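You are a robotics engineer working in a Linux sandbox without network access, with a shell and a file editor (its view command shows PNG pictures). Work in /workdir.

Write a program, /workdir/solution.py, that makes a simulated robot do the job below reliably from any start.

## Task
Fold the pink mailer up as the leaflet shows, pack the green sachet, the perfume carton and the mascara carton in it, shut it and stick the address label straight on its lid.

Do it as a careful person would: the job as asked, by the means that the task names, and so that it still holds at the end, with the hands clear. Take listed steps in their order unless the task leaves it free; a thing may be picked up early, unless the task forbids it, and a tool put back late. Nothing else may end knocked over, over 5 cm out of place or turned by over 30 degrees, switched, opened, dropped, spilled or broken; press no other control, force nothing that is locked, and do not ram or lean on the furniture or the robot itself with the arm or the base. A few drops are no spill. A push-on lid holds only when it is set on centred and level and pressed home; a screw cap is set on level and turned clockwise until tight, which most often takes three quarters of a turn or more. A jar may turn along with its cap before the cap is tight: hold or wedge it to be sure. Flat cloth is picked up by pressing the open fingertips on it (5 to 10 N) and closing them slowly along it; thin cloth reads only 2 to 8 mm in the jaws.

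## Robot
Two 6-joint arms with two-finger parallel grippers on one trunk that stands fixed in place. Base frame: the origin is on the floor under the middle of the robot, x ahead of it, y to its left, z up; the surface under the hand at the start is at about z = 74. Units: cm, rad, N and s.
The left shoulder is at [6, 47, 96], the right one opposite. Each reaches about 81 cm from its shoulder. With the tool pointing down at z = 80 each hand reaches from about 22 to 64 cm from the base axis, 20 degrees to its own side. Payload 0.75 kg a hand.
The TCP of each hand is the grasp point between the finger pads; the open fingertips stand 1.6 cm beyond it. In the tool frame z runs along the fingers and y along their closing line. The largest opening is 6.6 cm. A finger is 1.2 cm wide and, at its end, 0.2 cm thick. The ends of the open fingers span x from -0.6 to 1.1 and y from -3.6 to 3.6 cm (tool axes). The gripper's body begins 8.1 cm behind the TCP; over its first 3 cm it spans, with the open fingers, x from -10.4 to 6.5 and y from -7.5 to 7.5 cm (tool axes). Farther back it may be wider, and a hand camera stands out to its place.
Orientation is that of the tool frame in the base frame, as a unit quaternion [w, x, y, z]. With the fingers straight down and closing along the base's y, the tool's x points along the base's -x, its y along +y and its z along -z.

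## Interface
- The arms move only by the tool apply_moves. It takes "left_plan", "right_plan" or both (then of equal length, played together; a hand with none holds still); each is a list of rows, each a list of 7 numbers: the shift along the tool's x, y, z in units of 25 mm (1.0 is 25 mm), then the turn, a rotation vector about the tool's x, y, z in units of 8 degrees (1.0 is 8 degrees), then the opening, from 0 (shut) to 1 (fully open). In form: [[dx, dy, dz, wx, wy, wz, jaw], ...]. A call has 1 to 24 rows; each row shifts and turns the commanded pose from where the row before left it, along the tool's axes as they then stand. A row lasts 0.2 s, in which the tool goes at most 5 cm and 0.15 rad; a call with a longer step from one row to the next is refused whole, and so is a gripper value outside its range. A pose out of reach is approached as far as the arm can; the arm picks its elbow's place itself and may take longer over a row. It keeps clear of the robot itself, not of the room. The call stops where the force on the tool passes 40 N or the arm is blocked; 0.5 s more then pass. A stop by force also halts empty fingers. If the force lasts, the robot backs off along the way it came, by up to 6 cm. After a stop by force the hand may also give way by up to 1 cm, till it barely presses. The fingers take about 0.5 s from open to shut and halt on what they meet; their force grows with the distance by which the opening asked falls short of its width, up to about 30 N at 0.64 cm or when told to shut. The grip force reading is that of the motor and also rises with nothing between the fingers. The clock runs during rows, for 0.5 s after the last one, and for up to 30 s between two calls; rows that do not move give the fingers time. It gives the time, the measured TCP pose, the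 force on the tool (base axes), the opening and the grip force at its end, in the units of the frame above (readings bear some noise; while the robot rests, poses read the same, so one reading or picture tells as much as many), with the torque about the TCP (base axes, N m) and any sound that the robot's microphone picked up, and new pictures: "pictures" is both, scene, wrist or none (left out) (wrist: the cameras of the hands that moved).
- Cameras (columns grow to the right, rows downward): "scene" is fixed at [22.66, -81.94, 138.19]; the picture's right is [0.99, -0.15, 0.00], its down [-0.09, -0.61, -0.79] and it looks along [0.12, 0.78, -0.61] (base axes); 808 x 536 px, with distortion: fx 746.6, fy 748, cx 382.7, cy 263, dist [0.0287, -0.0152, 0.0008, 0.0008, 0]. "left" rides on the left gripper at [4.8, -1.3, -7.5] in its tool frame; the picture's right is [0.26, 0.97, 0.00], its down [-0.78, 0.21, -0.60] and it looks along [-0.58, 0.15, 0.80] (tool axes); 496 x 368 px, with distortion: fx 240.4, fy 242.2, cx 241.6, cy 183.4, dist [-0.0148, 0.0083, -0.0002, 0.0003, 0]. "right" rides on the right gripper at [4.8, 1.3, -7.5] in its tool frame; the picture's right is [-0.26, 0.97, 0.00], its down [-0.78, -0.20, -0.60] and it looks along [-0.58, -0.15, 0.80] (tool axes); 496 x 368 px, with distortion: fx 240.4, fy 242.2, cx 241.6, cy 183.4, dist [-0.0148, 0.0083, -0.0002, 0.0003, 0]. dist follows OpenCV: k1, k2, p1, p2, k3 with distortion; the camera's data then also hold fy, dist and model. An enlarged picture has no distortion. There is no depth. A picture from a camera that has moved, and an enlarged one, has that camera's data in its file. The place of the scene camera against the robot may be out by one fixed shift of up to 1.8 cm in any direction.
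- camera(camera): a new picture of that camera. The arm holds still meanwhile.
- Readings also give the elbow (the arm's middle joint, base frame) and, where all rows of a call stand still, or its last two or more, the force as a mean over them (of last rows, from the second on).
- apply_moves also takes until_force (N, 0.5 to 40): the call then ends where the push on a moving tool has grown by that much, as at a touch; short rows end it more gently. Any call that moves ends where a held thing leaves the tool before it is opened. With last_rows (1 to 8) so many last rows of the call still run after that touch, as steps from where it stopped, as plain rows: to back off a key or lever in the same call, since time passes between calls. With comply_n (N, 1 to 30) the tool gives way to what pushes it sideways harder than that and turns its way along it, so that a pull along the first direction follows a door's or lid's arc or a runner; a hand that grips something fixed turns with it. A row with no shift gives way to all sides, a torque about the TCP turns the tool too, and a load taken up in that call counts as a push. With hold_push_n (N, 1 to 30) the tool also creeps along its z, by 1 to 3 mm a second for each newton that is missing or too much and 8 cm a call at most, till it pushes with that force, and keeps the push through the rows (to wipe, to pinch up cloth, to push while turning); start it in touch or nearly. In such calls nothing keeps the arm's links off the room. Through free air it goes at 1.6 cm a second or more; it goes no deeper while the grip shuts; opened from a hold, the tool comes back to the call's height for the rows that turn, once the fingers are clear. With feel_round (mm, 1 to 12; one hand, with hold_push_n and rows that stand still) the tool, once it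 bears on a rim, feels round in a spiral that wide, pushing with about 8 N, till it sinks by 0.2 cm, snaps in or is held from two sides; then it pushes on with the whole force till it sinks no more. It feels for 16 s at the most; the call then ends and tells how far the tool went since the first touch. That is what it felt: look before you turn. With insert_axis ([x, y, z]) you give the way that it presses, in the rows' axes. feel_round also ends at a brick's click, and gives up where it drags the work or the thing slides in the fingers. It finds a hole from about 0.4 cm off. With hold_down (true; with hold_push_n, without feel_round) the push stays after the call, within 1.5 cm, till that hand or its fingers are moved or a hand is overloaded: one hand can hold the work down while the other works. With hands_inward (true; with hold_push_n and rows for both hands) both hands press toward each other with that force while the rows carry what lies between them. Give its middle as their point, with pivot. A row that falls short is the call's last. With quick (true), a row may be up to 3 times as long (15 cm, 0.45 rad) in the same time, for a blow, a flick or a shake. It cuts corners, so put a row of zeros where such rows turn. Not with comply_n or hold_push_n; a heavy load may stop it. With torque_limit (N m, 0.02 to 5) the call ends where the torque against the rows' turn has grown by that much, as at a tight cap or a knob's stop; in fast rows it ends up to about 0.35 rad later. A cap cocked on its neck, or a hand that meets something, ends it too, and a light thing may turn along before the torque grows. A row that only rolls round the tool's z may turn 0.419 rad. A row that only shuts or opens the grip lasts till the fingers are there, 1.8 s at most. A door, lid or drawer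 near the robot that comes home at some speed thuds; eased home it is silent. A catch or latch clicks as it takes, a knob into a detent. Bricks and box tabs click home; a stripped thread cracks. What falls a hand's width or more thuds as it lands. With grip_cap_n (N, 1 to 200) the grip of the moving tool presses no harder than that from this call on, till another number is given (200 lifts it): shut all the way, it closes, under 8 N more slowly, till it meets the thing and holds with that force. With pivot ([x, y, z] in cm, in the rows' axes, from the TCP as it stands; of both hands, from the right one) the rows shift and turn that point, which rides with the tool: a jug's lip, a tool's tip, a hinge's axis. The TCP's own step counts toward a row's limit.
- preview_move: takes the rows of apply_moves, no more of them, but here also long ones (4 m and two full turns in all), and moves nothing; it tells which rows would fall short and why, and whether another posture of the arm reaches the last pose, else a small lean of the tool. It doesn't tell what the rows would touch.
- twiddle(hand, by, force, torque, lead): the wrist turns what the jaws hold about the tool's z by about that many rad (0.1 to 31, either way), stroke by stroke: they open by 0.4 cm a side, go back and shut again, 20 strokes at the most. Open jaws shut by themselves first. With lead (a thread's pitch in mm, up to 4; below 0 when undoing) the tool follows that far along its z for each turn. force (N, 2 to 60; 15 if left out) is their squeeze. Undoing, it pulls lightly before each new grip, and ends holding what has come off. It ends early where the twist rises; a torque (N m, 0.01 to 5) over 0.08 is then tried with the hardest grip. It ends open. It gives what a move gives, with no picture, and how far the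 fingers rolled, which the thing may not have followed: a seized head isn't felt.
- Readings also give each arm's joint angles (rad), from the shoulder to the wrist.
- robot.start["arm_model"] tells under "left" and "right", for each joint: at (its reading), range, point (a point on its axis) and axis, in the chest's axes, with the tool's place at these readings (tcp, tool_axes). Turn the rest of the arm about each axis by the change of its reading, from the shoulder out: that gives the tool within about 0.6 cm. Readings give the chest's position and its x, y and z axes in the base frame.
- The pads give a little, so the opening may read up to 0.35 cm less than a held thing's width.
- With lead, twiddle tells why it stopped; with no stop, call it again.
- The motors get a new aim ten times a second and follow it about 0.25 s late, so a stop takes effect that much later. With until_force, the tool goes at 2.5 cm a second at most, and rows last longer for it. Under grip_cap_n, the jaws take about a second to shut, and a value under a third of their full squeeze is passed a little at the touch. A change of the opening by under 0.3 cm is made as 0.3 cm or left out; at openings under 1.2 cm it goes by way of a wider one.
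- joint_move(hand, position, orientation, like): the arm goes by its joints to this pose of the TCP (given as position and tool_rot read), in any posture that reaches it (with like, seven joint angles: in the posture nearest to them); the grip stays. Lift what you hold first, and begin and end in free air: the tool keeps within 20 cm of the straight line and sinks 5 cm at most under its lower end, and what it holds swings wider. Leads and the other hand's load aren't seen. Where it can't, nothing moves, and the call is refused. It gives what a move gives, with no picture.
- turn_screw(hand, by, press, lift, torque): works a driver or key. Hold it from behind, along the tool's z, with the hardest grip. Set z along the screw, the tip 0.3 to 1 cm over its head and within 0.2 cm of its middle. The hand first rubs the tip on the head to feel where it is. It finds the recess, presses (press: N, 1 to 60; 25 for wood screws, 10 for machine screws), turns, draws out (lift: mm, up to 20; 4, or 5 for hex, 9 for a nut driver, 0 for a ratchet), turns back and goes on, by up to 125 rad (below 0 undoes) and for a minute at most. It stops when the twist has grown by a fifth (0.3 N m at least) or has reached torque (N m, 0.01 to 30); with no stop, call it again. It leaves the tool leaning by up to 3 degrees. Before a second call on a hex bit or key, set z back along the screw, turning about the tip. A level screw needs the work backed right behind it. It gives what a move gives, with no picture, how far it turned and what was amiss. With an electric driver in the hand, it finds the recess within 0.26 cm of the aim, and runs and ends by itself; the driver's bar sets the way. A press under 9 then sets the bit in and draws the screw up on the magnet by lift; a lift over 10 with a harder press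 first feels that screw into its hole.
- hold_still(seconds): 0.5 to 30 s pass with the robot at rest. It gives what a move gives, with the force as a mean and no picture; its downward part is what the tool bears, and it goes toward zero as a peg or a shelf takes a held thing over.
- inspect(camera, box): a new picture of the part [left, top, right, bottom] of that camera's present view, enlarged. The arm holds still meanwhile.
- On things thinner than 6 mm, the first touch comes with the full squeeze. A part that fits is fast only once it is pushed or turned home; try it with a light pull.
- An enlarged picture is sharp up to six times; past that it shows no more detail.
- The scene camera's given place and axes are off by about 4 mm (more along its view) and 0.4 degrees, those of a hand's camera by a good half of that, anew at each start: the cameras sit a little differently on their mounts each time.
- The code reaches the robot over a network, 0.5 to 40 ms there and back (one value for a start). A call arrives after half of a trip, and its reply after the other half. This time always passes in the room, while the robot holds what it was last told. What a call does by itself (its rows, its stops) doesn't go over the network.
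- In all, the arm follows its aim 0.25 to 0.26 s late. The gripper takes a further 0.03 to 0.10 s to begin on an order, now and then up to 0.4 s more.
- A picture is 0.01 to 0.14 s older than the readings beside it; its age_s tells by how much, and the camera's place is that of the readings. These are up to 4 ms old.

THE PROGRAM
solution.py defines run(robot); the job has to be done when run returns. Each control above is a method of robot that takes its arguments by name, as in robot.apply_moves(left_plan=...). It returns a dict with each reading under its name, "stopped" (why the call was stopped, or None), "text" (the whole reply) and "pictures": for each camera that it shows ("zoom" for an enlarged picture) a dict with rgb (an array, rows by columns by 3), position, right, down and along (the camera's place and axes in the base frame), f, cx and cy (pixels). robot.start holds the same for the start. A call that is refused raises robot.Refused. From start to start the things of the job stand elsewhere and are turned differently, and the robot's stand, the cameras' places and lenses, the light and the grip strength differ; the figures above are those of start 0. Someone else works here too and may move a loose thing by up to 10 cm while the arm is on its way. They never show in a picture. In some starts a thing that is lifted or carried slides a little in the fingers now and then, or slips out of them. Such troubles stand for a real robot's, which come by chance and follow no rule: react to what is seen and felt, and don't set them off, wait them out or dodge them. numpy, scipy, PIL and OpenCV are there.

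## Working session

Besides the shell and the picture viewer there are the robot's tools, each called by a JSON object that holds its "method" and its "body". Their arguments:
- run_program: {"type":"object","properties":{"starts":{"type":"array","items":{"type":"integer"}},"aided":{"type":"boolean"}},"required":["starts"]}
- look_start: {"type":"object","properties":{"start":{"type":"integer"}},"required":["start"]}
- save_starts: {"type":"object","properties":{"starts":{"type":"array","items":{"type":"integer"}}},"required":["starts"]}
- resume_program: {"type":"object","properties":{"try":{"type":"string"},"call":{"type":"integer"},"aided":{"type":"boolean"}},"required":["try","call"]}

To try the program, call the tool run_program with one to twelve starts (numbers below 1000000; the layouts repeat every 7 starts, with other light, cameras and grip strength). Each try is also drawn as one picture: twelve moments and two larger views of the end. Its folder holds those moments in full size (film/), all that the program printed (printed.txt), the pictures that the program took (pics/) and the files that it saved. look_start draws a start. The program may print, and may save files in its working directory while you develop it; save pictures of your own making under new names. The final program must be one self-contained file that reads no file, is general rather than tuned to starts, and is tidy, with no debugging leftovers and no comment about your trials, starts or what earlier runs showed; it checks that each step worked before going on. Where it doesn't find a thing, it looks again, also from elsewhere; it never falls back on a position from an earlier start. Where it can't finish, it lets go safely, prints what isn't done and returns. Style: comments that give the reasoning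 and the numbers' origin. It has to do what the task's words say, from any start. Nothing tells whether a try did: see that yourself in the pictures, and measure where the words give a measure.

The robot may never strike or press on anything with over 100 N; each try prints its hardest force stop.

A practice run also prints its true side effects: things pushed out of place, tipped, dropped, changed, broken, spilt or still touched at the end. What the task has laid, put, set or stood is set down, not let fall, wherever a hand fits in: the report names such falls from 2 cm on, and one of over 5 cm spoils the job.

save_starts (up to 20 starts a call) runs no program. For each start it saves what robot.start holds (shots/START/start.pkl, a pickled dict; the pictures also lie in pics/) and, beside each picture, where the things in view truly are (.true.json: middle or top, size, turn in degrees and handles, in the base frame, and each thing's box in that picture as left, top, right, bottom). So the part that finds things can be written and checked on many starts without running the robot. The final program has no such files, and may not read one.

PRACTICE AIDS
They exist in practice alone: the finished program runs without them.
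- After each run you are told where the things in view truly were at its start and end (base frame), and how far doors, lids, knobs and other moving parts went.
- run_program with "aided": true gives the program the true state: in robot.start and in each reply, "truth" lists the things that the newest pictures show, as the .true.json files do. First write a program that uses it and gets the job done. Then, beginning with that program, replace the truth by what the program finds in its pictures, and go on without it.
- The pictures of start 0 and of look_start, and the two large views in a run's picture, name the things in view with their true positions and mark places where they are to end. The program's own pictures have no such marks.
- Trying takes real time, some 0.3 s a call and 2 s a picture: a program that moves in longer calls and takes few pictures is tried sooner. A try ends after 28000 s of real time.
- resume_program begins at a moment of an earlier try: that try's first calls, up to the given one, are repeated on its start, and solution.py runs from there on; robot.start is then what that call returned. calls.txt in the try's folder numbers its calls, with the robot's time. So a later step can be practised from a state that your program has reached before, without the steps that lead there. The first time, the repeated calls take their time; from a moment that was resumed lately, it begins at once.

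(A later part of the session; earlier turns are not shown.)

{"method": "run_program", "body": {"starts": [127,128,129,130,131,132,133], "aided": true}}

```text
start 127: the program ran to its end; ended at 741 s after 262 calls; force stops 0; side effects: none; picture: runs/068_start127/film.png
truly, at the start (base frame, cm): pink mailer middle [35.0, -4.4, 74.1], turned -60.0 degrees; green sachet middle [48.2, -32.6, 78.4], turned -91.0 degrees; pink mailer inside top [35.4, -4.2, 74.3], turned -60.0 degrees; perfume carton middle [40.7, -32.4, 77.2], turned -89.0 degrees; mascara carton middle [33.2, -32.3, 77.2], turned -83.0 degrees; address label middle [39.2, 38.8, 81.5], turned -110.0 degrees; sample block middle [40.2, -32.4, 75.2], turned -91.0 degrees; pink mailer right inner wall middle [44.7, -21.3, 74.1], turned to 0.0 degrees (shut 90.0, open 0.0); pink mailer left outer wall middle [28.8, 6.4, 74.1], turned to -0.0 degrees (shut 90.0, open 0.0); pink mailer left wall top middle [27.1, 9.5, 74.1], turned to 0.0 degrees (shut 90.0, open 0.0); pink mailer right wall top middle [43.0, -18.3, 74.1], turned to 0.0 degrees (shut 90.0, open 0.0); pink mailer left front ear middle [21.8, 1.3, 74.1], turned to -0.0 degrees (shut 90.0, open 0.0); pink mailer left inner wall middle [25.4, 12.4, 74.1], turned to 0.0 degrees (shut 90.0, open 0.0); pink mailer left back ear middle [36.9, 9.9, 74.1], turned to 0.0 degrees (shut 90.0, open 0.0); pink mailer right front ear middle [33.2, -18.7, 74.1], turned to -0.0 degrees (shut 90.0, open 0.0); pink mailer right outer wall middle [41.3, -15.3, 74.1], turned to -0.0 degrees (shut 90.0, open 0.0)
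truly, at the end (base frame, cm): address label middle [35.9, 1.5, 80.4], turned -104.0 degrees; pink mailer left wall top middle [38.9, 11.9, 80.5], turned to 82.1 degrees (shut 90.0, open 0.0); pink mailer right wall top middle [34.3, -5.5, 80.5], turned to 82.7 degrees (shut 90.0, open 0.0); label feeder middle [43.0, 37.4, 77.7], turned -110.0 degrees; pink mailer left outer wall middle [39.0, 12.3, 77.3], turned to 89.6 degrees (shut 90.0, open 0.0); pink mailer left inner wall middle [38.8, 11.6, 77.4], turned to 97.2 degrees (shut 90.0, open 0.0); pink mailer left lid wing middle [38.7, 10.6, 78.0], turned to 102.6 degrees (shut 90.0, open 0.0); pink mailer right outer wall middle [34.2, -5.8, 77.3], turned to 89.6 degrees (shut 90.0, open 0.0); pink mailer right inner wall middle [34.4, -5.1, 77.4], turned to 96.6 degrees (shut 90.0, open 0.0); pink mailer right lid wing middle [34.7, -4.2, 78.0], turned to 103.1 degrees (shut 90.0, open 0.0); sample block middle [40.0, -32.4, 75.2], turned -91.0 degrees; pink mailer lid middle [36.6, 3.2, 80.2], turned to 91.5 degrees (shut 90.0, open 0.0); pink mailer front wall middle [31.1, 4.7, 77.3], turned to 89.4 degrees (shut 90.0, open 0.0); pink mailer tuck flap middle [31.4, 4.6, 77.2], turned to 88.1 degrees (shut 90.0, open 0.0); pink mailer back wall middle [42.0, 1.8, 77.3], turned to 90.9 degrees (shut 90.0, open 0.0)
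truly, parts that move: pink mailer right inner wall turns from 90 (shut) to 0 (open) degrees: 0 at the start, -0.1 to 107.5 on the way, 96.6 at the end; pink mailer left outer wall turns from 90 (shut) to 0 (open) degrees: -0 at the start, -0.1 to 90.4 on the way, 89.6 at the end; pink mailer left wall top turns from 90 (shut) to 0 (open) degrees: 0 at the start, 0 to 97.4 on the way, 82.1 at the end; pink mailer right wall top turns from 90 (shut) to 0 (open) degrees: 0 at the start, 0 to 95 on the way, 82.7 at the end; pink mailer left front ear turns from 90 (shut) to 0 (open) degrees: -0 at the start, -24.6 to 156.7 on the way, 89.5 at the end; pink mailer left inner wall turns from 90 (shut) to 0 (open) degrees: 0 at the start, -0.2 to 108.5 on the way, 97.2 at the end; pink mailer left back ear turns from 90 (shut) to 0 (open) degrees: 0 at the start, -25.8 to 156.3 on the way, 89.5 at the end; pink mailer right front ear turns from 90 (shut) to 0 (open) degrees: -0 at the start, -24.6 to 154.8 on the way, 89.5 at the end
done: find the blank 6 17
done: raise the front and back walls 57 182
done: fold the ears in 100 296
done: lock the right side wall 132 391
done: lock the left side wall 168 506
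done: pack the green sachet 179 538
done: pack the perfume carton 190 565
done: pack the mascara carton 201 594
done: shut the mailer 244 692
the label lies at u, v = -0.3, -1.7 cm on the lid, turned by 1 degrees
done: stick the label on 262 741

start 128: the program ran to its end; ended at 714 s after 254 calls; force stops 0; side effects: none; picture: runs/068_start128/film.png
truly, at the start (base frame, cm): pink mailer middle [37.0, -1.5, 74.1], turned -85.0 degrees; green sachet middle [46.6, -34.2, 78.4], turned -90.0 degrees; pink mailer inside top [37.4, -1.5, 74.3], turned -85.0 degrees; perfume carton middle [39.1, -34.2, 77.2], turned -87.0 degrees; mascara carton middle [31.6, -34.2, 77.2], turned -81.0 degrees; address label middle [38.8, 37.5, 81.5], turned -105.0 degrees; sample block middle [38.6, -34.2, 75.2], turned -90.0 degrees; pink mailer left outer wall middle [35.8, 10.9, 74.1], turned to -0.0 degrees (shut 90.0, open 0.0); pink mailer right inner wall middle [38.7, -20.9, 74.1], turned to 0.0 degrees (shut 90.0, open 0.0); pink mailer left front ear middle [27.3, 9.2, 74.1], turned to -0.0 degrees (shut 90.0, open 0.0); pink mailer left wall top middle [35.5, 14.4, 74.1], turned to 0.0 degrees (shut 90.0, open 0.0); pink mailer left back ear middle [44.6, 10.7, 74.1], turned to 0.0 degrees (shut 90.0, open 0.0); pink mailer front wall middle [28.2, -2.3, 74.1], turned to 0.0 degrees (shut 90.0, open 0.0); pink mailer left inner wall middle [35.2, 17.8, 74.1], turned to 0.0 degrees (shut 90.0, open 0.0); pink mailer right wall top middle [38.4, -17.4, 74.1], turned to 0.0 degrees (shut 90.0, open 0.0); pink mailer back wall middle [45.7, -0.7, 74.1], turned to -0.0 degrees (shut 90.0, open 0.0)
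truly, at the end (base frame, cm): address label middle [35.9, 1.9, 80.4], turned -105.0 degrees; pink mailer left wall top middle [38.6, 12.1, 80.5], turned to 83.1 degrees (shut 90.0, open 0.0); label feeder middle [42.7, 36.4, 77.7], turned -105.0 degrees; pink mailer right wall top middle [33.7, -5.2, 80.5], turned to 82.4 degrees (shut 90.0, open 0.0); pink mailer left outer wall middle [38.6, 12.4, 77.3], turned to 89.6 degrees (shut 90.0, open 0.0); pink mailer left inner wall middle [38.4, 11.8, 77.4], turned to 96.2 degrees (shut 90.0, open 0.0); pink mailer left lid wing middle [38.3, 10.8, 78.0], turned to 102.8 degrees (shut 90.0, open 0.0); pink mailer right outer wall middle [33.6, -5.6, 77.3], turned to 89.6 degrees (shut 90.0, open 0.0); pink mailer right inner wall middle [33.8, -4.9, 77.4], turned to 96.9 degrees (shut 90.0, open 0.0); pink mailer right lid wing middle [34.1, -4.0, 78.0], turned to 103.1 degrees (shut 90.0, open 0.0); pink mailer lid middle [36.2, 3.4, 80.2], turned to 91.5 degrees (shut 90.0, open 0.0); sample block middle [38.5, -34.3, 75.2], turned -90.0 degrees; pink mailer front wall middle [30.6, 5.0, 77.3], turned to 89.4 degrees (shut 90.0, open 0.0); pink mailer back wall middle [41.5, 1.9, 77.3], turned to 90.9 degrees (shut 90.0, open 0.0); mailer leaflet middle [78.4, 11.8, 87.3], turned -94.0 degrees
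truly, parts that move: pink mailer left outer wall turns from 90 (shut) to 0 (open) degrees: -0 at the start, -0.1 to 90.4 on the way, 89.6 at the end; pink mailer right inner wall turns from 90 (shut) to 0 (open) degrees: 0 at the start, -0.1 to 112.5 on the way, 96.9 at the end; pink mailer left front ear turns from 90 (shut) to 0 (open) degrees: -0 at the start, -24.4 to 156.5 on the way, 89.5 at the end; pink mailer left wall top turns from 90 (shut) to 0 (open) degrees: 0 at the start, -0.3 to 97.4 on the way, 83.1 at the end; pink mailer left back ear turns from 90 (shut) to 0 (open) degrees: 0 at the start, -26.2 to 152.6 on the way, 89.5 at the end; pink mailer front wall turns from 90 (shut) to 0 (open) degrees: 0 at the start, 0 to 145.3 on the way, 89.4 at the end; pink mailer left inner wall turns from 90 (shut) to 0 (open) degrees: 0 at the start, -0.1 to 109.3 on the way, 96.2 at the end; pink mailer right wall top turns from 90 (shut) to 0 (open) degrees: 0 at the start, 0 to 98.1 on the way, 82.4 at the end
done: find the blank 6 16
done: raise the front and back walls 50 160
done: fold the ears in 93 273
done: lock the right side wall 124 366
done: lock the left side wall 160 481
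done: pack the green sachet 171 513
done: pack the perfume carton 182 539
done: pack the mascara carton 193 568
done: shut the mailer 236 663
the label lies at u, v = 0.2, -1.5 cm on the lid, turned by 1 degrees
done: stick the label on 254 714

start 129: the program ran to its end; ended at 821 s after 304 calls; force stops 1, the hardest at 40 N; side effects: none; picture: runs/068_start129/film.png
truly, at the start (base frame, cm): pink mailer middle [35.9, -0.2, 74.1], turned -84.0 degrees; green sachet middle [50.6, -35.1, 78.4], turned -103.0 degrees; pink mailer inside top [36.3, -0.2, 74.3], turned -84.0 degrees; perfume carton middle [43.3, -33.5, 77.2], turned -100.0 degrees; mascara carton middle [36.0, -31.8, 77.2], turned -94.0 degrees; address label middle [39.7, 38.1, 81.5], turned -116.0 degrees; pink mailer left outer wall middle [34.7, 12.2, 74.1], turned to -0.0 degrees (shut 90.0, open 0.0); pink mailer left front ear middle [26.1, 10.4, 74.1], turned to -0.0 degrees (shut 90.0, open 0.0); pink mailer front wall middle [27.2, -1.1, 74.1], turned to 0.0 degrees (shut 90.0, open 0.0); pink mailer left wall top middle [34.3, 15.7, 74.1], turned to 0.0 degrees (shut 90.0, open 0.0); pink mailer left back ear middle [43.4, 12.1, 74.1], turned to 0.0 degrees (shut 90.0, open 0.0); pink mailer back wall middle [44.7, 0.7, 74.1], turned to -0.0 degrees (shut 90.0, open 0.0); pink mailer left inner wall middle [34.0, 19.1, 74.1], turned to 0.0 degrees (shut 90.0, open 0.0); pink mailer right outer wall middle [37.1, -12.6, 74.1], turned to -0.0 degrees (shut 90.0, open 0.0); pink mailer left lid wing middle [52.3, 12.0, 74.1], turned to 0.0 degrees (shut 90.0, open 0.0); pink mailer lid middle [53.3, 1.5, 74.1], turned to -0.0 degrees (shut 90.0, open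 0.0)
truly, at the end (base frame, cm): address label middle [36.6, 1.5, 80.4], turned -104.0 degrees; pink mailer left wall top middle [39.3, 11.9, 80.5], turned to 83.1 degrees (shut 90.0, open 0.0); label feeder middle [43.3, 36.3, 77.7], turned -116.0 degrees; pink mailer right wall top middle [34.6, -5.6, 80.5], turned to 80.9 degrees (shut 90.0, open 0.0); pink mailer left outer wall middle [39.4, 12.2, 77.3], turned to 89.6 degrees (shut 90.0, open 0.0); pink mailer left inner wall middle [39.2, 11.5, 77.4], turned to 96.2 degrees (shut 90.0, open 0.0); pink mailer left lid wing middle [39.1, 10.5, 78.0], turned to 102.7 degrees (shut 90.0, open 0.0); pink mailer right outer wall middle [34.5, -5.9, 77.3], turned to 89.6 degrees (shut 90.0, open 0.0); pink mailer right inner wall middle [34.7, -5.2, 77.5], turned to 98.4 degrees (shut 90.0, open 0.0); pink mailer right lid wing middle [35.1, -4.3, 78.0], turned to 103.1 degrees (shut 90.0, open 0.0); pink mailer lid middle [37.0, 3.1, 80.2], turned to 91.5 degrees (shut 90.0, open 0.0); sample block middle [42.7, -33.3, 75.2], turned -103.0 degrees; pink mailer front wall middle [31.5, 4.6, 77.3], turned to 89.4 degrees (shut 90.0, open 0.0); pink mailer tuck flap middle [31.8, 4.6, 77.2], turned to 88.1 degrees (shut 90.0, open 0.0); pink mailer back wall middle [42.4, 1.7, 77.3], turned to 90.9 degrees (shut 90.0, open 0.0)
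truly, parts that move: pink mailer left outer wall turns from 90 (shut) to 0 (open) degrees: -0 at the start, -0.1 to 90.4 on the way, 89.6 at the end; pink mailer left front ear turns from 90 (shut) to 0 (open) degrees: -0 at the start, -23.6 to 159.2 on the way, 89.5 at the end; pink mailer front wall turns from 90 (shut) to 0 (open) degrees: 0 at the start, 0 to 145 on the way, 89.4 at the end; pink mailer left wall top turns from 90 (shut) to 0 (open) degrees: 0 at the start, -0.1 to 92.5 on the way, 83.1 at the end; pink mailer left back ear turns from 90 (shut) to 0 (open) degrees: 0 at the start, -28 to 156.7 on the way, 89.5 at the end; pink mailer back wall turns from 90 (shut) to 0 (open) degrees: -0 at the start, -0 to 139.3 on the way, 90.9 at the end; pink mailer left inner wall turns from 90 (shut) to 0 (open) degrees: 0 at the start, -0.2 to 108.1 on the way, 96.2 at the end; pink mailer right outer wall turns from 90 (shut) to 0 (open) degrees: -0 at the start, -0 to 90.8 on the way, 89.6 at the end
done: find the blank 6 16
prying the front panel again: stopped in row 5 (right hand): the force on the tool passed its limit at 40 N (the readings are from after the stop); the commanded pose is now the measured one
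trouble with the back wall: the wing panel would not lift
done: raise the front and back walls 100 271
done: fold the ears in 143 383
done: lock the right side wall 174 476
done: lock the left side wall 210 590
done: pack the green sachet 221 622
done: pack the perfume carton 232 649
done: pack the mascara carton 243 677
done: shut the mailer 286 771
the label lies at u, v = -0.0, -1.7 cm on the lid, turned by 2 degrees
done: stick the label on 304 821

start 130: the program ran to its end; ended at 722 s after 258 calls; force stops 1, the hardest at 40 N; side effects: swap label is still touched; picture: runs/068_start130/film.png
truly, at the start (base frame, cm): pink mailer middle [35.2, 2.4, 74.1], turned -67.0 degrees; green sachet middle [48.5, -32.4, 78.4], turned -75.0 degrees; pink mailer inside top [35.6, 2.5, 74.3], turned -67.0 degrees; perfume carton middle [41.2, -34.3, 77.2], turned -73.0 degrees; mascara carton middle [33.9, -36.2, 77.2], turned -67.0 degrees; address label middle [34.3, 39.5, 81.5], turned -99.0 degrees; pink mailer left outer wall middle [30.3, 13.8, 74.1], turned to -0.0 degrees (shut 90.0, open 0.0); sample block middle [40.7, -34.5, 75.2], turned -75.0 degrees; pink mailer back wall middle [43.3, 5.9, 74.1], turned to -0.0 degrees (shut 90.0, open 0.0); pink mailer left back ear middle [38.6, 16.4, 74.1], turned to 0.0 degrees (shut 90.0, open 0.0); pink mailer front wall middle [27.2, -1.1, 74.1], turned to 0.0 degrees (shut 90.0, open 0.0); pink mailer left wall top middle [28.9, 17.0, 74.1], turned to 0.0 degrees (shut 90.0, open 0.0); pink mailer left front ear middle [22.7, 9.5, 74.1], turned to -0.0 degrees (shut 90.0, open 0.0); pink mailer left inner wall middle [27.5, 20.2, 74.1], turned to 0.0 degrees (shut 90.0, open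 0.0); pink mailer lid middle [51.2, 9.3, 74.1], turned to -0.0 degrees (shut 90.0, open 0.0); pink mailer right outer wall middle [40.2, -9.1, 74.1], turned to -0.0 degrees (shut 90.0, open 0.0)
truly, at the end (base frame, cm): address label middle [44.6, 23.9, 87.1], turned 0.0 degrees; pink mailer left wall top middle [39.5, 11.4, 80.5], turned to 82.6 degrees (shut 90.0, open 0.0); pink mailer right wall top middle [34.1, -5.8, 80.5], turned to 82.3 degrees (shut 90.0, open 0.0); label feeder middle [38.3, 38.8, 77.7], turned -99.0 degrees; pink mailer left outer wall middle [39.6, 11.7, 77.3], turned to 89.6 degrees (shut 90.0, open 0.0); pink mailer left inner wall middle [39.4, 11.0, 77.4], turned to 96.7 degrees (shut 90.0, open 0.0); pink mailer right outer wall middle [34.0, -6.2, 77.3], turned to 89.6 degrees (shut 90.0, open 0.0); pink mailer left lid wing middle [39.2, 10.1, 78.0], turned to 102.9 degrees (shut 90.0, open 0.0); pink mailer right inner wall middle [34.2, -5.5, 77.4], turned to 97.0 degrees (shut 90.0, open 0.0); pink mailer right lid wing middle [34.6, -4.6, 78.0], turned to 103.1 degrees (shut 90.0, open 0.0); pink mailer lid middle [36.8, 2.7, 80.2], turned to 91.5 degrees (shut 90.0, open 0.0); sample block middle [40.6, -34.5, 75.2], turned -75.0 degrees; pink mailer front wall middle [31.4, 4.5, 77.3], turned to 89.4 degrees (shut 90.0, open 0.0); pink mailer tuck flap middle [31.6, 4.4, 77.2], turned to 88.1 degrees (shut 90.0, open 0.0); pink mailer back wall middle [42.1, 1.1, 77.3], turned to 90.9 degrees (shut 90.0, open 0.0); mailer leaflet middle [78.7, 1.0, 87.3], turned -98.0 degrees
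truly, parts that move: pink mailer left outer wall turns from 90 (shut) to 0 (open) degrees: -0 at the start, -0 to 90.4 on the way, 89.6 at the end; pink mailer back wall turns from 90 (shut) to 0 (open) degrees: -0 at the start, -0.1 to 139.2 on the way, 90.9 at the end; pink mailer left back ear turns from 90 (shut) to 0 (open) degrees: 0 at the start, -27.1 to 152.5 on the way, 89.5 at the end; pink mailer front wall turns from 90 (shut) to 0 (open) degrees: 0 at the start, 0 to 147.6 on the way, 89.4 at the end; pink mailer left wall top turns from 90 (shut) to 0 (open) degrees: 0 at the start, -3.9 to 95.8 on the way, 82.6 at the end; pink mailer left front ear turns from 90 (shut) to 0 (open) degrees: -0 at the start, -30.2 to 158.2 on the way, 89.5 at the end; pink mailer left inner wall turns from 90 (shut) to 0 (open) degrees: 0 at the start, -0.1 to 108.6 on the way, 96.7 at the end; pink mailer lid turns from 90 (shut) to 0 (open) degrees: -0 at the start, -4.4 to 91.5 on the way, 91.5 at the end
done: find the blank 6 17
done: raise the front and back walls 56 180
done: fold the ears in 97 283
done: lock the right side wall 126 375
done: lock the left side wall 161 490
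done: pack the green sachet 172 521
done: pack the perfume carton 183 548
done: pack the mascara carton 194 576
done: shut the mailer 237 672
trouble with sticking the label: stopped in row 5 (left hand): the force on the tool passed its limit at 40 N (the readings are from after the stop); the commanded pose is now the measured one
trouble with sticking the label: the address label is not to be seen
trouble with sticking the label: the address label is not to be seen
gave up on sticking the label at 258

start 131: the program ran to its end; ended at 720 s after 259 calls; force stops 0; side effects: none; picture: runs/068_start131/film.png
truly, at the start (base frame, cm): pink mailer middle [36.6, 3.9, 74.1], turned -123.0 degrees; green sachet middle [45.9, -33.4, 78.4], turned -95.0 degrees; pink mailer inside top [36.9, 3.7, 74.3], turned -123.0 degrees; perfume carton middle [38.5, -32.7, 77.2], turned -92.0 degrees; mascara carton middle [31.0, -32.0, 77.2], turned -86.0 degrees; address label middle [43.8, 37.4, 81.5], turned -104.0 degrees; pink mailer right back ear middle [37.7, -10.5, 74.1], turned to 0.0 degrees (shut 90.0, open 0.0); pink mailer right lid wing middle [45.7, -14.4, 74.1], turned to 0.0 degrees (shut 90.0, open 0.0); sample block middle [38.0, -32.7, 75.2], turned -95.0 degrees; pink mailer right inner wall middle [26.1, -12.5, 74.1], turned to 0.0 degrees (shut 90.0, open 0.0); pink mailer right wall top middle [28.0, -9.6, 74.1], turned to 0.0 degrees (shut 90.0, open 0.0); pink mailer right outer wall middle [29.9, -6.7, 74.1], turned to -0.0 degrees (shut 90.0, open 0.0); pink mailer back wall middle [44.0, -0.9, 74.1], turned to -0.0 degrees (shut 90.0, open 0.0); pink mailer lid middle [51.3, -5.5, 74.1], turned to -0.0 degrees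 (shut 90.0, open 0.0); pink mailer front wall middle [29.2, 8.6, 74.1], turned to 0.0 degrees (shut 90.0, open 0.0); pink mailer right front ear middle [23.1, -1.2, 74.1], turned to -0.0 degrees (shut 90.0, open 0.0)
truly, at the end (base frame, cm): address label middle [36.5, 1.8, 80.4], turned -104.0 degrees; pink mailer left wall top middle [38.3, 12.0, 80.5], turned to 84.0 degrees (shut 90.0, open 0.0); pink mailer right wall top middle [33.7, -5.4, 80.5], turned to 82.0 degrees (shut 90.0, open 0.0); label feeder middle [47.8, 36.3, 77.7], turned -104.0 degrees; pink mailer left outer wall middle [38.4, 12.4, 77.3], turned to 89.6 degrees (shut 90.0, open 0.0); pink mailer left inner wall middle [38.2, 11.7, 77.4], turned to 95.3 degrees (shut 90.0, open 0.0); pink mailer right outer wall middle [33.6, -5.7, 77.3], turned to 89.6 degrees (shut 90.0, open 0.0); pink mailer left lid wing middle [38.1, 10.7, 78.0], turned to 102.6 degrees (shut 90.0, open 0.0); pink mailer right inner wall middle [33.8, -5.0, 77.4], turned to 97.3 degrees (shut 90.0, open 0.0); pink mailer right lid wing middle [34.2, -4.1, 78.0], turned to 103.1 degrees (shut 90.0, open 0.0); sample block middle [37.7, -32.7, 75.2], turned -95.0 degrees; pink mailer lid middle [36.0, 3.3, 80.2], turned to 91.5 degrees (shut 90.0, open 0.0); pink mailer front wall middle [30.5, 4.8, 77.3], turned to 89.4 degrees (shut 90.0, open 0.0); pink mailer back wall middle [41.4, 1.9, 77.3], turned to 90.9 degrees (shut 90.0, open 0.0)
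truly, parts that move: pink mailer right back ear turns from 90 (shut) to 0 (open) degrees: 0 at the start, -10 to 159 on the way, 89.5 at the end; pink mailer right lid wing turns from 90 (shut) to 0 (open) degrees: 0 at the start, 0 to 172 on the way, 103.1 at the end; pink mailer right inner wall turns from 90 (shut) to 0 (open) degrees: 0 at the start, -0.3 to 104.2 on the way, 97.3 at the end; pink mailer right wall top turns from 90 (shut) to 0 (open) degrees: 0 at the start, 0 to 94.4 on the way, 82 at the end; pink mailer right outer wall turns from 90 (shut) to 0 (open) degrees: -0 at the start, -0 to 90.6 on the way, 89.6 at the end; pink mailer back wall turns from 90 (shut) to 0 (open) degrees: -0 at the start, -0 to 130.1 on the way, 90.9 at the end; pink mailer lid turns from 90 (shut) to 0 (open) degrees: -0 at the start, -4.8 to 91.5 on the way, 91.5 at the end; pink mailer front wall turns from 90 (shut) to 0 (open) degrees: 0 at the start, 0 to 145.8 on the way, 89.4 at the end
done: find the blank 6 17
done: raise the front and back walls 57 182
done: fold the ears in 98 284
done: lock the right side wall 130 378
done: lock the left side wall 165 490
done: pack the green sachet 176 521
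done: pack the perfume carton 187 548
done: pack the mascara carton 198 576
done: shut the mailer 241 670
the label lies at u, v = 0.7, -1.3 cm on the lid, turned by -1 degrees
done: stick the label on 259 720

start 132: the program ran to its end; ended at 744 s after 266 calls; force stops 0; side effects: none; picture: runs/068_start132/film.png
truly, at the start (base frame, cm): pink mailer middle [35.6, 2.9, 74.1], turned -103.0 degrees; green sachet middle [46.9, -32.9, 78.4], turned -79.0 degrees; pink mailer inside top [36.0, 2.8, 74.3], turned -103.0 degrees; perfume carton middle [39.6, -34.4, 77.2], turned -76.0 degrees; mascara carton middle [32.2, -35.8, 77.2], turned -70.0 degrees; address label middle [35.5, 40.6, 81.5], turned -120.0 degrees; pink mailer right inner wall middle [31.2, -16.1, 74.1], turned to 0.0 degrees (shut 90.0, open 0.0); pink mailer right wall top middle [32.0, -12.7, 74.1], turned to 0.0 degrees (shut 90.0, open 0.0); sample block middle [39.1, -34.5, 75.2], turned -79.0 degrees; pink mailer right outer wall middle [32.8, -9.3, 74.1], turned to -0.0 degrees (shut 90.0, open 0.0); pink mailer right back ear middle [41.5, -10.3, 74.1], turned to 0.0 degrees (shut 90.0, open 0.0); pink mailer front wall middle [27.0, 4.8, 74.1], turned to 0.0 degrees (shut 90.0, open 0.0); pink mailer back wall middle [44.2, 0.9, 74.1], turned to -0.0 degrees (shut 90.0, open 0.0); pink mailer left outer wall middle [38.3, 15.0, 74.1], turned to -0.0 degrees (shut 90.0, open 0.0); pink mailer left front ear middle [29.7, 16.0, 74.1], turned to -0.0 degrees (shut 90.0, open 0.0); pink mailer left back ear middle [46.6, 12.1, 74.1], turned to 0.0 degrees (shut 90.0, open 0.0)
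truly, at the end (base frame, cm): address label middle [36.2, 2.1, 80.4], turned -106.0 degrees; pink mailer left wall top middle [39.0, 12.2, 80.5], turned to 83.3 degrees (shut 90.0, open 0.0); pink mailer right wall top middle [33.8, -5.1, 80.5], turned to 80.2 degrees (shut 90.0, open 0.0); label feeder middle [39.0, 38.6, 77.7], turned -120.0 degrees; pink mailer left outer wall middle [39.1, 12.5, 77.3], turned to 89.6 degrees (shut 90.0, open 0.0); pink mailer left inner wall middle [38.8, 11.8, 77.4], turned to 96.0 degrees (shut 90.0, open 0.0); pink mailer left lid wing middle [38.7, 10.9, 78.0], turned to 102.8 degrees (shut 90.0, open 0.0); pink mailer right outer wall middle [33.7, -5.4, 77.3], turned to 89.6 degrees (shut 90.0, open 0.0); pink mailer right inner wall middle [33.9, -4.7, 77.5], turned to 99.0 degrees (shut 90.0, open 0.0); pink mailer right lid wing middle [34.3, -3.8, 78.0], turned to 103.1 degrees (shut 90.0, open 0.0); pink mailer lid middle [36.4, 3.5, 80.2], turned to 91.5 degrees (shut 90.0, open 0.0); sample block middle [38.9, -34.5, 75.2], turned -79.0 degrees; pink mailer front wall middle [30.9, 5.2, 77.3], turned to 89.4 degrees (shut 90.0, open 0.0); pink mailer tuck flap middle [31.2, 5.1, 77.2], turned to 88.1 degrees (shut 90.0, open 0.0); pink mailer back wall middle [41.7, 1.9, 77.3], turned to 90.9 degrees (shut 90.0, open 0.0)
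truly, parts that move: pink mailer right inner wall turns from 90 (shut) to 0 (open) degrees: 0 at the start, -0.2 to 112.4 on the way, 99 at the end; pink mailer right wall top turns from 90 (shut) to 0 (open) degrees: 0 at the start, -0.4 to 80.9 on the way, 80.2 at the end; pink mailer right outer wall turns from 90 (shut) to 0 (open) degrees: -0 at the start, -0 to 90.6 on the way, 89.6 at the end; pink mailer right back ear turns from 90 (shut) to 0 (open) degrees: 0 at the start, -9.1 to 160.4 on the way, 89.5 at the end; pink mailer front wall turns from 90 (shut) to 0 (open) degrees: 0 at the start, 0 to 145.5 on the way, 89.4 at the end; pink mailer back wall turns from 90 (shut) to 0 (open) degrees: -0 at the start, -0.1 to 129.2 on the way, 90.9 at the end; pink mailer left outer wall turns from 90 (shut) to 0 (open) degrees: -0 at the start, -0 to 90.4 on the way, 89.6 at the end; pink mailer left front ear turns from 90 (shut) to 0 (open) degrees: -0 at the start, -25 to 156.3 on the way, 89.5 at the end
done: find the blank 6 16
done: raise the front and back walls 54 170
done: fold the ears in 95 274
trouble locking the right side wall: the tabs did not click
done: lock the right side wall 135 392
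done: lock the left side wall 171 507
done: pack the green sachet 182 538
done: pack the perfume carton 193 565
done: pack the mascara carton 204 593
done: shut the mailer 248 693
the label lies at u, v = 0.3, -1.5 cm on the lid, turned by 0 degrees
done: stick the label on 266 744

start 133: the program ran to its end; ended at 722 s after 257 calls; force stops 0; side effects: none; picture: runs/068_start133/film.png
truly, at the start (base frame, cm): pink mailer middle [34.6, -5.7, 74.1], turned -59.0 degrees; green sachet middle [45.7, -35.1, 78.4], turned -89.0 degrees; pink mailer inside top [35.0, -5.5, 74.3], turned -59.0 degrees; perfume carton middle [38.2, -35.3, 77.2], turned -86.0 degrees; mascara carton middle [30.7, -35.4, 77.2], turned -80.0 degrees; address label middle [35.7, 37.3, 81.5], turned -73.0 degrees; sample block middle [37.7, -35.3, 75.2], turned -89.0 degrees; pink mailer right front ear middle [33.1, -20.0, 74.1], turned to -0.0 degrees (shut 90.0, open 0.0); pink mailer right inner wall middle [44.6, -22.3, 74.1], turned to 0.0 degrees (shut 90.0, open 0.0); pink mailer left outer wall middle [28.2, 5.1, 74.1], turned to -0.0 degrees (shut 90.0, open 0.0); pink mailer left wall top middle [26.4, 8.0, 74.1], turned to 0.0 degrees (shut 90.0, open 0.0); pink mailer right wall top middle [42.9, -19.4, 74.1], turned to 0.0 degrees (shut 90.0, open 0.0); pink mailer left front ear middle [21.3, -0.3, 74.1], turned to -0.0 degrees (shut 90.0, open 0.0); pink mailer left inner wall middle [24.7, 11.0, 74.1], turned to 0.0 degrees (shut 90.0, open 0.0); pink mailer left back ear middle [36.2, 8.6, 74.1], turned to 0.0 degrees (shut 90.0, open 0.0); pink mailer right outer wall middle [41.1, -16.4, 74.1], turned to -0.0 degrees (shut 90.0, open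 0.0)
truly, at the end (base frame, cm): address label middle [37.3, 2.4, 80.4], turned -105.0 degrees; pink mailer left wall top middle [39.7, 12.5, 80.5], turned to 82.6 degrees (shut 90.0, open 0.0); pink mailer right wall top middle [34.8, -4.8, 80.5], turned to 82.2 degrees (shut 90.0, open 0.0); pink mailer left outer wall middle [39.8, 12.8, 77.3], turned to 89.6 degrees (shut 90.0, open 0.0); label feeder middle [39.6, 38.5, 77.7], turned -73.0 degrees; pink mailer left inner wall middle [39.6, 12.2, 77.4], turned to 96.7 degrees (shut 90.0, open 0.0); pink mailer left lid wing middle [39.4, 11.2, 78.0], turned to 102.8 degrees (shut 90.0, open 0.0); pink mailer right outer wall middle [34.7, -5.2, 77.3], turned to 89.6 degrees (shut 90.0, open 0.0); pink mailer right inner wall middle [34.9, -4.5, 77.4], turned to 97.1 degrees (shut 90.0, open 0.0); pink mailer right lid wing middle [35.2, -3.6, 78.0], turned to 103.1 degrees (shut 90.0, open 0.0); pink mailer lid middle [37.3, 3.8, 80.2], turned to 91.5 degrees (shut 90.0, open 0.0); sample block middle [37.4, -35.4, 75.2], turned -89.0 degrees; pink mailer front wall middle [31.8, 5.4, 77.3], turned to 89.4 degrees (shut 90.0, open 0.0); pink mailer tuck flap middle [32.0, 5.3, 77.2], turned to 88.1 degrees (shut 90.0, open 0.0); pink mailer back wall middle [42.6, 2.3, 77.3], turned to 90.9 degrees (shut 90.0, open 0.0); mailer leaflet middle [78.8, 6.8, 87.3], turned -80.0 degrees
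truly, parts that move: pink mailer right front ear turns from 90 (shut) to 0 (open) degrees: -0 at the start, -27.6 to 153.9 on the way, 89.5 at the end; pink mailer right inner wall turns from 90 (shut) to 0 (open) degrees: 0 at the start, -0.1 to 111 on the way, 97.1 at the end; pink mailer left outer wall turns from 90 (shut) to 0 (open) degrees: -0 at the start, -0.1 to 90.4 on the way, 89.6 at the end; pink mailer left wall top turns from 90 (shut) to 0 (open) degrees: 0 at the start, -1.1 to 95.9 on the way, 82.6 at the end; pink mailer right wall top turns from 90 (shut) to 0 (open) degrees: 0 at the start, 0 to 92.5 on the way, 82.2 at the end; pink mailer left front ear turns from 90 (shut) to 0 (open) degrees: -0 at the start, -27.6 to 156.8 on the way, 89.5 at the end; pink mailer left inner wall turns from 90 (shut) to 0 (open) degrees: 0 at the start, -0.1 to 109.8 on the way, 96.7 at the end; pink mailer left back ear turns from 90 (shut) to 0 (open) degrees: 0 at the start, -27.8 to 152.6 on the way, 89.5 at the end
done: find the blank 6 17
done: raise the front and back walls 56 180
done: fold the ears in 96 283
done: lock the right side wall 128 377
done: lock the left side wall 163 490
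done: pack the green sachet 174 521
done: pack the perfume carton 185 547
done: pack the mascara carton 196 576
done: shut the mailer 239 672
the label lies at u, v = 0.4, -1.4 cm on the lid, turned by 1 degrees
done: stick the label on 257 722
```

```bash
cd /workdir/runs; awk '/done: shut the mailer/{f=1} f' 068_start130/log.txt | cut -c1-200 | sed 's/; the commanded pose is now the measured one//; s/the force on the tool passed its limit at//' | head -16; echo; awk '/done: find/{f=1} /done: raise/{exit} f' 068_start129/log.txt | grep -v "== mark\|back_off" | sed 's/; the commanded pose is now the measured one//; s/the force on the tool passed its limit at//; s/<[a-z_]* / /; s/w[0-9.]*\/[0-9]*//g' | cut -c1-140 | head -82
```

```text
>> done: shut the mailer 237 672
238 675 search<take_label l -8.0 31.9 26.1 F -0 -1 -4 w6.6/0;  | 36.9 2.7 -17.8
239 676 take_label<stick_label l -12.7 37.0 17.3 F 6 -1 0 w6.6/0;  | 36.9 2.7 -17.8
240 682 take_label<stick_label l -16.4 33.0 13.3 F 1 -0 2 w6.6/0;  | 36.9 2.7 -17.8
241 683 take_label<stick_label l -16.0 33.3 8.1 F -3 -1 4 w6.6/0;  | 36.9 2.7 -17.8
  !! ['stopped in row 5 (left hand):  40 N (the readings are from after the stop)']
242 685 take_label<stick_label l -15.6 33.2 8.4 F 2 -1 3 w0.0/32;  | 36.9 2.7 -17.8 <address -13.3 34.3 8.5 y-99.0 t0>
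>> trouble with sticking the label: stopped in row 5 (left hand):  40 N (the readings are from after the stop)
243 687 back_off<withdraw l -18.4 36.8 11.2 F -1 -2 -4 w2.0/0; r 1.1 24.1 23.0 F -1 0 -4 w6.6/0;  | 36.9 2.7 -17.8 <address -16.9 37.6 9.6 y-104.0 t28>
244 692 park<withdraw l -2.5 23.1 16.1 F -1 0 -3 w6.4/0; r -2.3 23.2 17.0 F 0 1 3 w6.6/0;  | 36.9 2.7 -17.8 <address -0.0 23.1 12.7 y-8.0 t99>
   LOOK 0.3s pose err -0.4 0.3 0.3 | Flap 92/88 | unseen []
== mark job9 call 244 t 692.4
245 694 search<take_label l -8.4 32.1 25.8 F 5 -1 -1 w6.4/0;  | 36.9 2.7 -17.8 <address -5.9 34.6 22.8 y91.0 t93>
246 696 search<take_label l -2.9 40.1 23.5 F -7 -1 -2 w6.4/0;  | 36.9 2.7 -17.8 <address 0.9 42.8 20.8 y91.0 t115>
247 698 search<take_label l -17.4 35.7 23.6 F 5 1 1 w6.4/0;  | 36.9 2.7 -17.8 <address -14.7 38.1 20.6 y92.0 t98>
248 700 search<take_label l -5.8 22.5 25.2 F -6 4 -2 w6.4/0;  | 36.9 2.7 -17.8 <address -2.7 24.1 22.0 y85.0 t99>

>> done: find the blank 6 16
7 22 park l 3.2 13.5 0.3 F 2 -1 -4 ; r 3.3 13.6 0.1 F 1 -1 -4 ;  | 38.9 0.5 1.1
8 27 park l -2.2 23.1 17.2 F 5 -3 -1 ; r -2.1 23.2 16.9 F 5 -3 -1 ;  | 38.9 0.5 1.1
   LOOK 0.3s pose err -0.4 0.3 0.3 |  | unseen []
9 31 lift_edge l -9.9 2.8 4.7 F -2 6 1 ; r 4.4 -0.5 2.8 F -6 5 2 ;  | 38.9 0.5 1.2
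   LOOK 0.3s pose err -0.3 0.3 0.1 |  | unseen []
10 33 pry l -9.9 3.2 0.2 F -2 2 8 ; r 4.3 -0.5 0.1 F -3 4 19 ;  | 38.9 0.5 1.3
11 35 pry l -8.4 3.3 0.2 F -14 7 8 ; r 4.4 -0.5 0.1 F 6 0 20 ;  | 39.0 0.5 1.0
  !! ['stopped in row 5 (right hand):  40 N (the readings are from after the stop)']
12 36 pry l -8.2 3.2 0.6 F 1 -2 1 ; r 4.4 -0.4 0.1 F -2 1 1 ; F=1 | 39.3 0.5 0.8
>> prying the front panel again: stopped in row 5 (right hand):  40 N (the readings are from after the stop)
13 38 lift_edge l -10.0 3.0 5.5 F 1 -0 -3 ; r 4.4 -0.3 2.6 F 6 -4 -4 ;  | 39.0 0.3 0.8
   LOOK 0.4s pose err -0.3 0.3 0.2 |  | unseen []
14 41 pry l -10.1 3.3 0.2 F -2 6 11 ; r 4.3 -0.4 0.1 F -6 4 18 ;  | 39.1 0.3 0.9
15 42 pry l -8.5 3.3 0.3 F -15 9 10 ; r 4.2 -0.5 0.1 F 4 1 16 ;  | 39.1 0.3 1.1
16 45 pry l -8.3 3.4 1.5 F -13 1 -6 ; r 4.2 -0.5 0.1 F 7 1 17 ; F=13 | 39.1 0.3 0.9
17 46 pry l -7.7 3.5 2.7 F -11 3 -5 ; r 4.6 -0.4 0.2 F 9 -1 15 ; F=17 B=3 | 39.5 0.3 0.0 z74.4 t3
18 48 lift_edge l -10.0 3.1 5.4 F -0 1 -4 ; r 4.3 -0.3 2.7 F 6 -5 -4 ; F=2 B=-0 | 39.3 0.1 0.3
   LOOK 0.3s pose err -0.3 0.3 0.0 |  | unseen []
19 51 pry l -10.3 3.2 0.2 F -4 7 12 ; r 4.3 -0.5 0.1 F -5 4 16 ;  | 39.4 0.2 0.0
20 52 pry l -8.4 3.3 0.2 F -15 9 9 ; r 4.4 -0.4 0.1 F 6 0 16 ;  | 39.4 0.2 0.1
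21 54 pry l -8.2 3.4 1.8 F -12 0 -6 ; r 4.4 -0.5 0.1 F 6 2 16 ; F=16 | 39.4 0.2 0.0
22 56 pry l -7.8 3.4 2.7 F -12 2 -3 ; r 4.4 -0.5 0.2 F 8 -2 14 ; F=24 | 39.5 0.2 0.0 z74.2 t1
23 58 lift_edge l -10.0 3.0 5.6 F 1 -3 -3 ; r 4.3 -0.4 2.7 F 5 -5 -5 ; F=8 | 39.4 0.1 -0.3
   LOOK 0.3s pose err -0.3 0.3 0.1 |  | unseen []
24 63 park l -2.2 23.1 16.9 F 3 -3 -1 ; r -2.3 23.2 17.1 F 5 -4 -1 ;  | 39.4 0.1 -0.2
   LOOK 0.2s pose err -0.4 0.3 0.2 |  | unseen []
25 69 park l 2.1 13.1 2.8 F 1 -1 -3 ; r 2.1 13.0 3.1 F 1 -1 -4 ;  | 37.2 1.3 0.9
26 73 park l -2.3 23.2 16.9 F 5 -3 -0 ; r -2.1 23.0 17.3 F 6 -4 -0 ;  | 37.2 1.3 0.9
   LOOK 0.3s pose err -0.4 0.3 0.3 |  | unseen []
27 78 lift_edge l 16.9 11.4 4.0 F -8 6 1 ; r 16.9 2.8 3.2 F -8 5 3 ;  | 37.3 1.3 1.0
   LOOK 0.2s pose err -0.1 0.4 0.2 |  | unseen []
28 80 pry l 16.8 11.4 0.1 F -8 5 12 ; r 16.8 3.0 0.1 F 1 -1 17 ;  | 37.3 1.3 1.1
29 82 pry l 16.9 10.3 0.2 F -13 22 15 ; r 16.7 2.9 -0.0 F 1 6 15 ;  | 37.3 1.4 1.0
30 84 pry l 17.0 10.2 1.1 F 10 5 -4 ; r 16.7 2.9 -0.0 F -3 10 16 ; Lw=10 | 37.4 1.4 0.7
31 85 pry l 17.4 9.6 2.5 F -7 16 4 ; r 16.8 3.0 0.1 F -2 6 17 ; Lw=26 | 37.6 1.6 -0.3
32 87 lift_edge l 17.0 11.5 5.3 F 0 -1 -4 ; r 16.7 3.2 2.2 F 7 -5 -4 ; Lw=7 | 37.4 1.5 -0.6
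   LOOK 0.3s pose err -0.2 0.4 0.2 |  | unseen []
33 90 pry l 16.7 11.2 0.2 F -14 11 17 ; r 16.7 3.2 -0.0 F 2 -1 18 ;  | 37.4 1.5 -0.6
34 92 pry l 17.0 10.2 0.2 F -12 19 14 ; r 16.7 3.0 0.0 F 1 4 17 ;  | 37.5 1.7 -0.8
35 94 pry l 17.3 9.6 2.1 F -5 14 1 ; r 16.9 3.2 0.1 F 2 4 17 ; Lw=28 | 37.6 1.8 -1.4
36 96 lift_edge l 16.9 11.3 5.4 F 1 -1 -4 ; r 16.7 3.1 2.4 F 9 -7 -4 ; Lw=10 | 37.4 1.7 -1.7
   LOOK 0.3s pose err -0.1 0.4 0.3 |  | unseen []
37 99 pry l 16.8 11.2 0.2 F -13 9 17 ; r 16.8 3.2 0.1 F 0 1 18 ;  | 37.5 1.7 -1.5
38 100 pry l 16.9 10.2 0.2 F -9 15 13 ; r 16.8 3.1 0.0 F 1 5 18 ;  | 37.4 1.8 -1.6
39 102 pry l 17.3 9.5 1.8 F -5 13 2 ; r 16.9 3.2 0.1 F -4 8 18 ; Lw=29 | 37.5 1.9 -2.4
40 103 pry l 17.3 9.5 1.8 F -5 14 1 ; r 16.9 3.2 0.1 F -2 6 19 ;  | 37.5 1.9 -2.4
41 105 lift_edge l 17.0 11.1 5.5 F 4 -4 -3 ; r 16.7 3.2 2.6 F 9 -6 -5 ; Lw=11 | 37.5 1.9 -2.8
   LOOK 0.3s pose err -0.2 0.4 0.3 |  | unseen []
42 108 pry l 16.8 11.1 0.2 F -11 7 15 ; r 16.7 3.2 0.0 F 0 1 17 ;  | 37.5 1.9 -2.6
43 109 pry l 16.9 10.2 0.3 F -12 18 12 ; r 16.7 3.1 0.1 F -2 9 19 ;  | 37.5 2.0 -2.8
44 111 pry l 17.3 9.5 1.9 F -5 12 1 ; r 16.7 3.2 0.1 F -3 8 18 ; Lw=32 | 37.6 2.1 -3.3
45 113 lift_edge l 16.9 11.2 5.2 F 0 1 -4 ; r 16.6 3.0 2.4 F 8 -5 -5 ; Lw=13 | 37.5 2.1 -3.7
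   LOOK 0.3s pose err -0.2 0.4 0.3 |  | unseen []
46 116 pry l 16.8 11.0 0.2 F -15 10 18 ; r 16.8 3.1 0.1 F 2 -2 15 ;  | 37.5 2.1 -3.7
47 117 pry l 17.0 10.2 0.3 F -11 17 16 ; r 16.7 2.9 0.1 F 2 5 17 ;  | 37.5 2.2 -3.6
48 119 pry l 17.3 9.2 2.1 F -4 12 2 ; r 16.8 3.0 0.1 F 2 4 16 ; Lw=35 | 37.6 2.3 -4.2
49 122 lift_edge l 16.9 11.1 5.4 F 0 -1 -4 ; r 16.6 3.0 2.4 F 9 -6 -5 ; Lw=14 | 37.4 2.2 -4.4
   LOOK 0.3s pose err -0.1 0.4 0.4 |  | unseen []
50 124 pry l 16.8 10.9 0.3 F -15 9 18 ; r 16.7 3.0 0.1 F 1 1 18 ;  | 37.4 2.2 -4.4
51 126 pry l 17.0 10.2 0.1 F -7 13 8 ; r 16.6 3.0 0.0 F 3 2 18 ;  | 37.4 2.2 -4.3
52 127 pry l 17.2 9.4 1.7 F -4 11 1 ; r 16.7 3.0 0.2 F -0 7 19 ; Lw=31 | 37.4 2.3 -4.7
53 130 lift_edge l 17.1 11.3 5.3 F 0 0 -3 ; r 16.5 3.1 2.3 F 3 -3 -4 ; Lw=14 | 37.3 2.2 -4.8
   LOOK 0.3s pose err -0.2 0.4 0.2 |  | unseen []
54 132 pry l 16.8 11.1 0.2 F -13 8 16 ; r 16.7 3.1 0.0 F -4 3 18 ;  | 37.3 2.2 -4.8
55 134 pry l 17.0 10.4 0.2 F -14 18 17 ; r 16.7 3.0 0.0 F 3 3 17 ;  | 37.3 2.3 -4.9
56 135 pry l 17.2 9.5 1.5 F -3 12 1 ; r 16.7 3.0 0.1 F -1 7 19 ; Lw=30 | 37.3 2.4 -5.2
>> trouble with the back wall: the wing panel would not lift
58 143 park l -2.3 23.0 16.8 F 5 -3 -1 ; r -2.2 23.2 17.1 F 5 -4 -1 ;  | 37.2 2.3 -5.6
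   LOOK 0.4s pose err -0.5 0.4 0.2 |  | unseen []
59 149 park l 2.1 12.7 2.8 F 2 -2 -4 ; r 3.2 13.0 3.5 F 2 -1 -4 ;  | 37.5 0.9 3.7
60 154 park l -2.2 23.1 16.9 F 5 -4 -1 ; r -2.2 22.9 17.3 F 5 -4 -1 ;  | 37.5 0.9 3.7
   LOOK 0.3s pose err -0.4 0.4 0.2 |  | unseen []
61 158 lift_edge l 17.1 11.3 5.1 F -7 6 0 ; r 17.0 2.9 3.1 F -10 6 3 ;  | 37.5 0.9 3.7
   LOOK 0.2s pose err -0.2 0.5 0.2 |  | unseen []
62 161 pry l 16.8 11.3 0.1 F -13 11 17 ; r 16.8 2.9 0.1 F 3 -1 17 ;  | 37.5 0.9 3.7
63 162 pry l 17.0 10.3 0.3 F -11 17 17 ; r 16.8 3.0 0.0 F -3 7 17 ;  | 37.5 0.9 3.7
64 164 pry l 17.4 9.1 2.0 F -4 12 2 ; r 16.9 3.0 0.1 F -1 4 16 ; Lw=36 | 37.6 1.1 3.0
65 166 lift_edge l 17.0 11.4 5.3 F -0 -1 -3 ; r 16.6 3.1 2.3 F 6 -4 -5 ; Lw=15 | 37.4 1.0 2.6
   LOOK 0.3s pose err -0.2 0.5 0.3 |  | unseen []
66 169 pry l 16.8 11.2 0.1 F -12 11 17 ; r 16.8 3.1 0.0 F 3 -2 18 ;  | 37.4 1.0 2.6
67 170 pry l 17.1 10.5 0.1 F -11 17 16 ; r 16.8 3.1 0.0 F -4 7 19 ;  | 37.4 1.0 2.6
```

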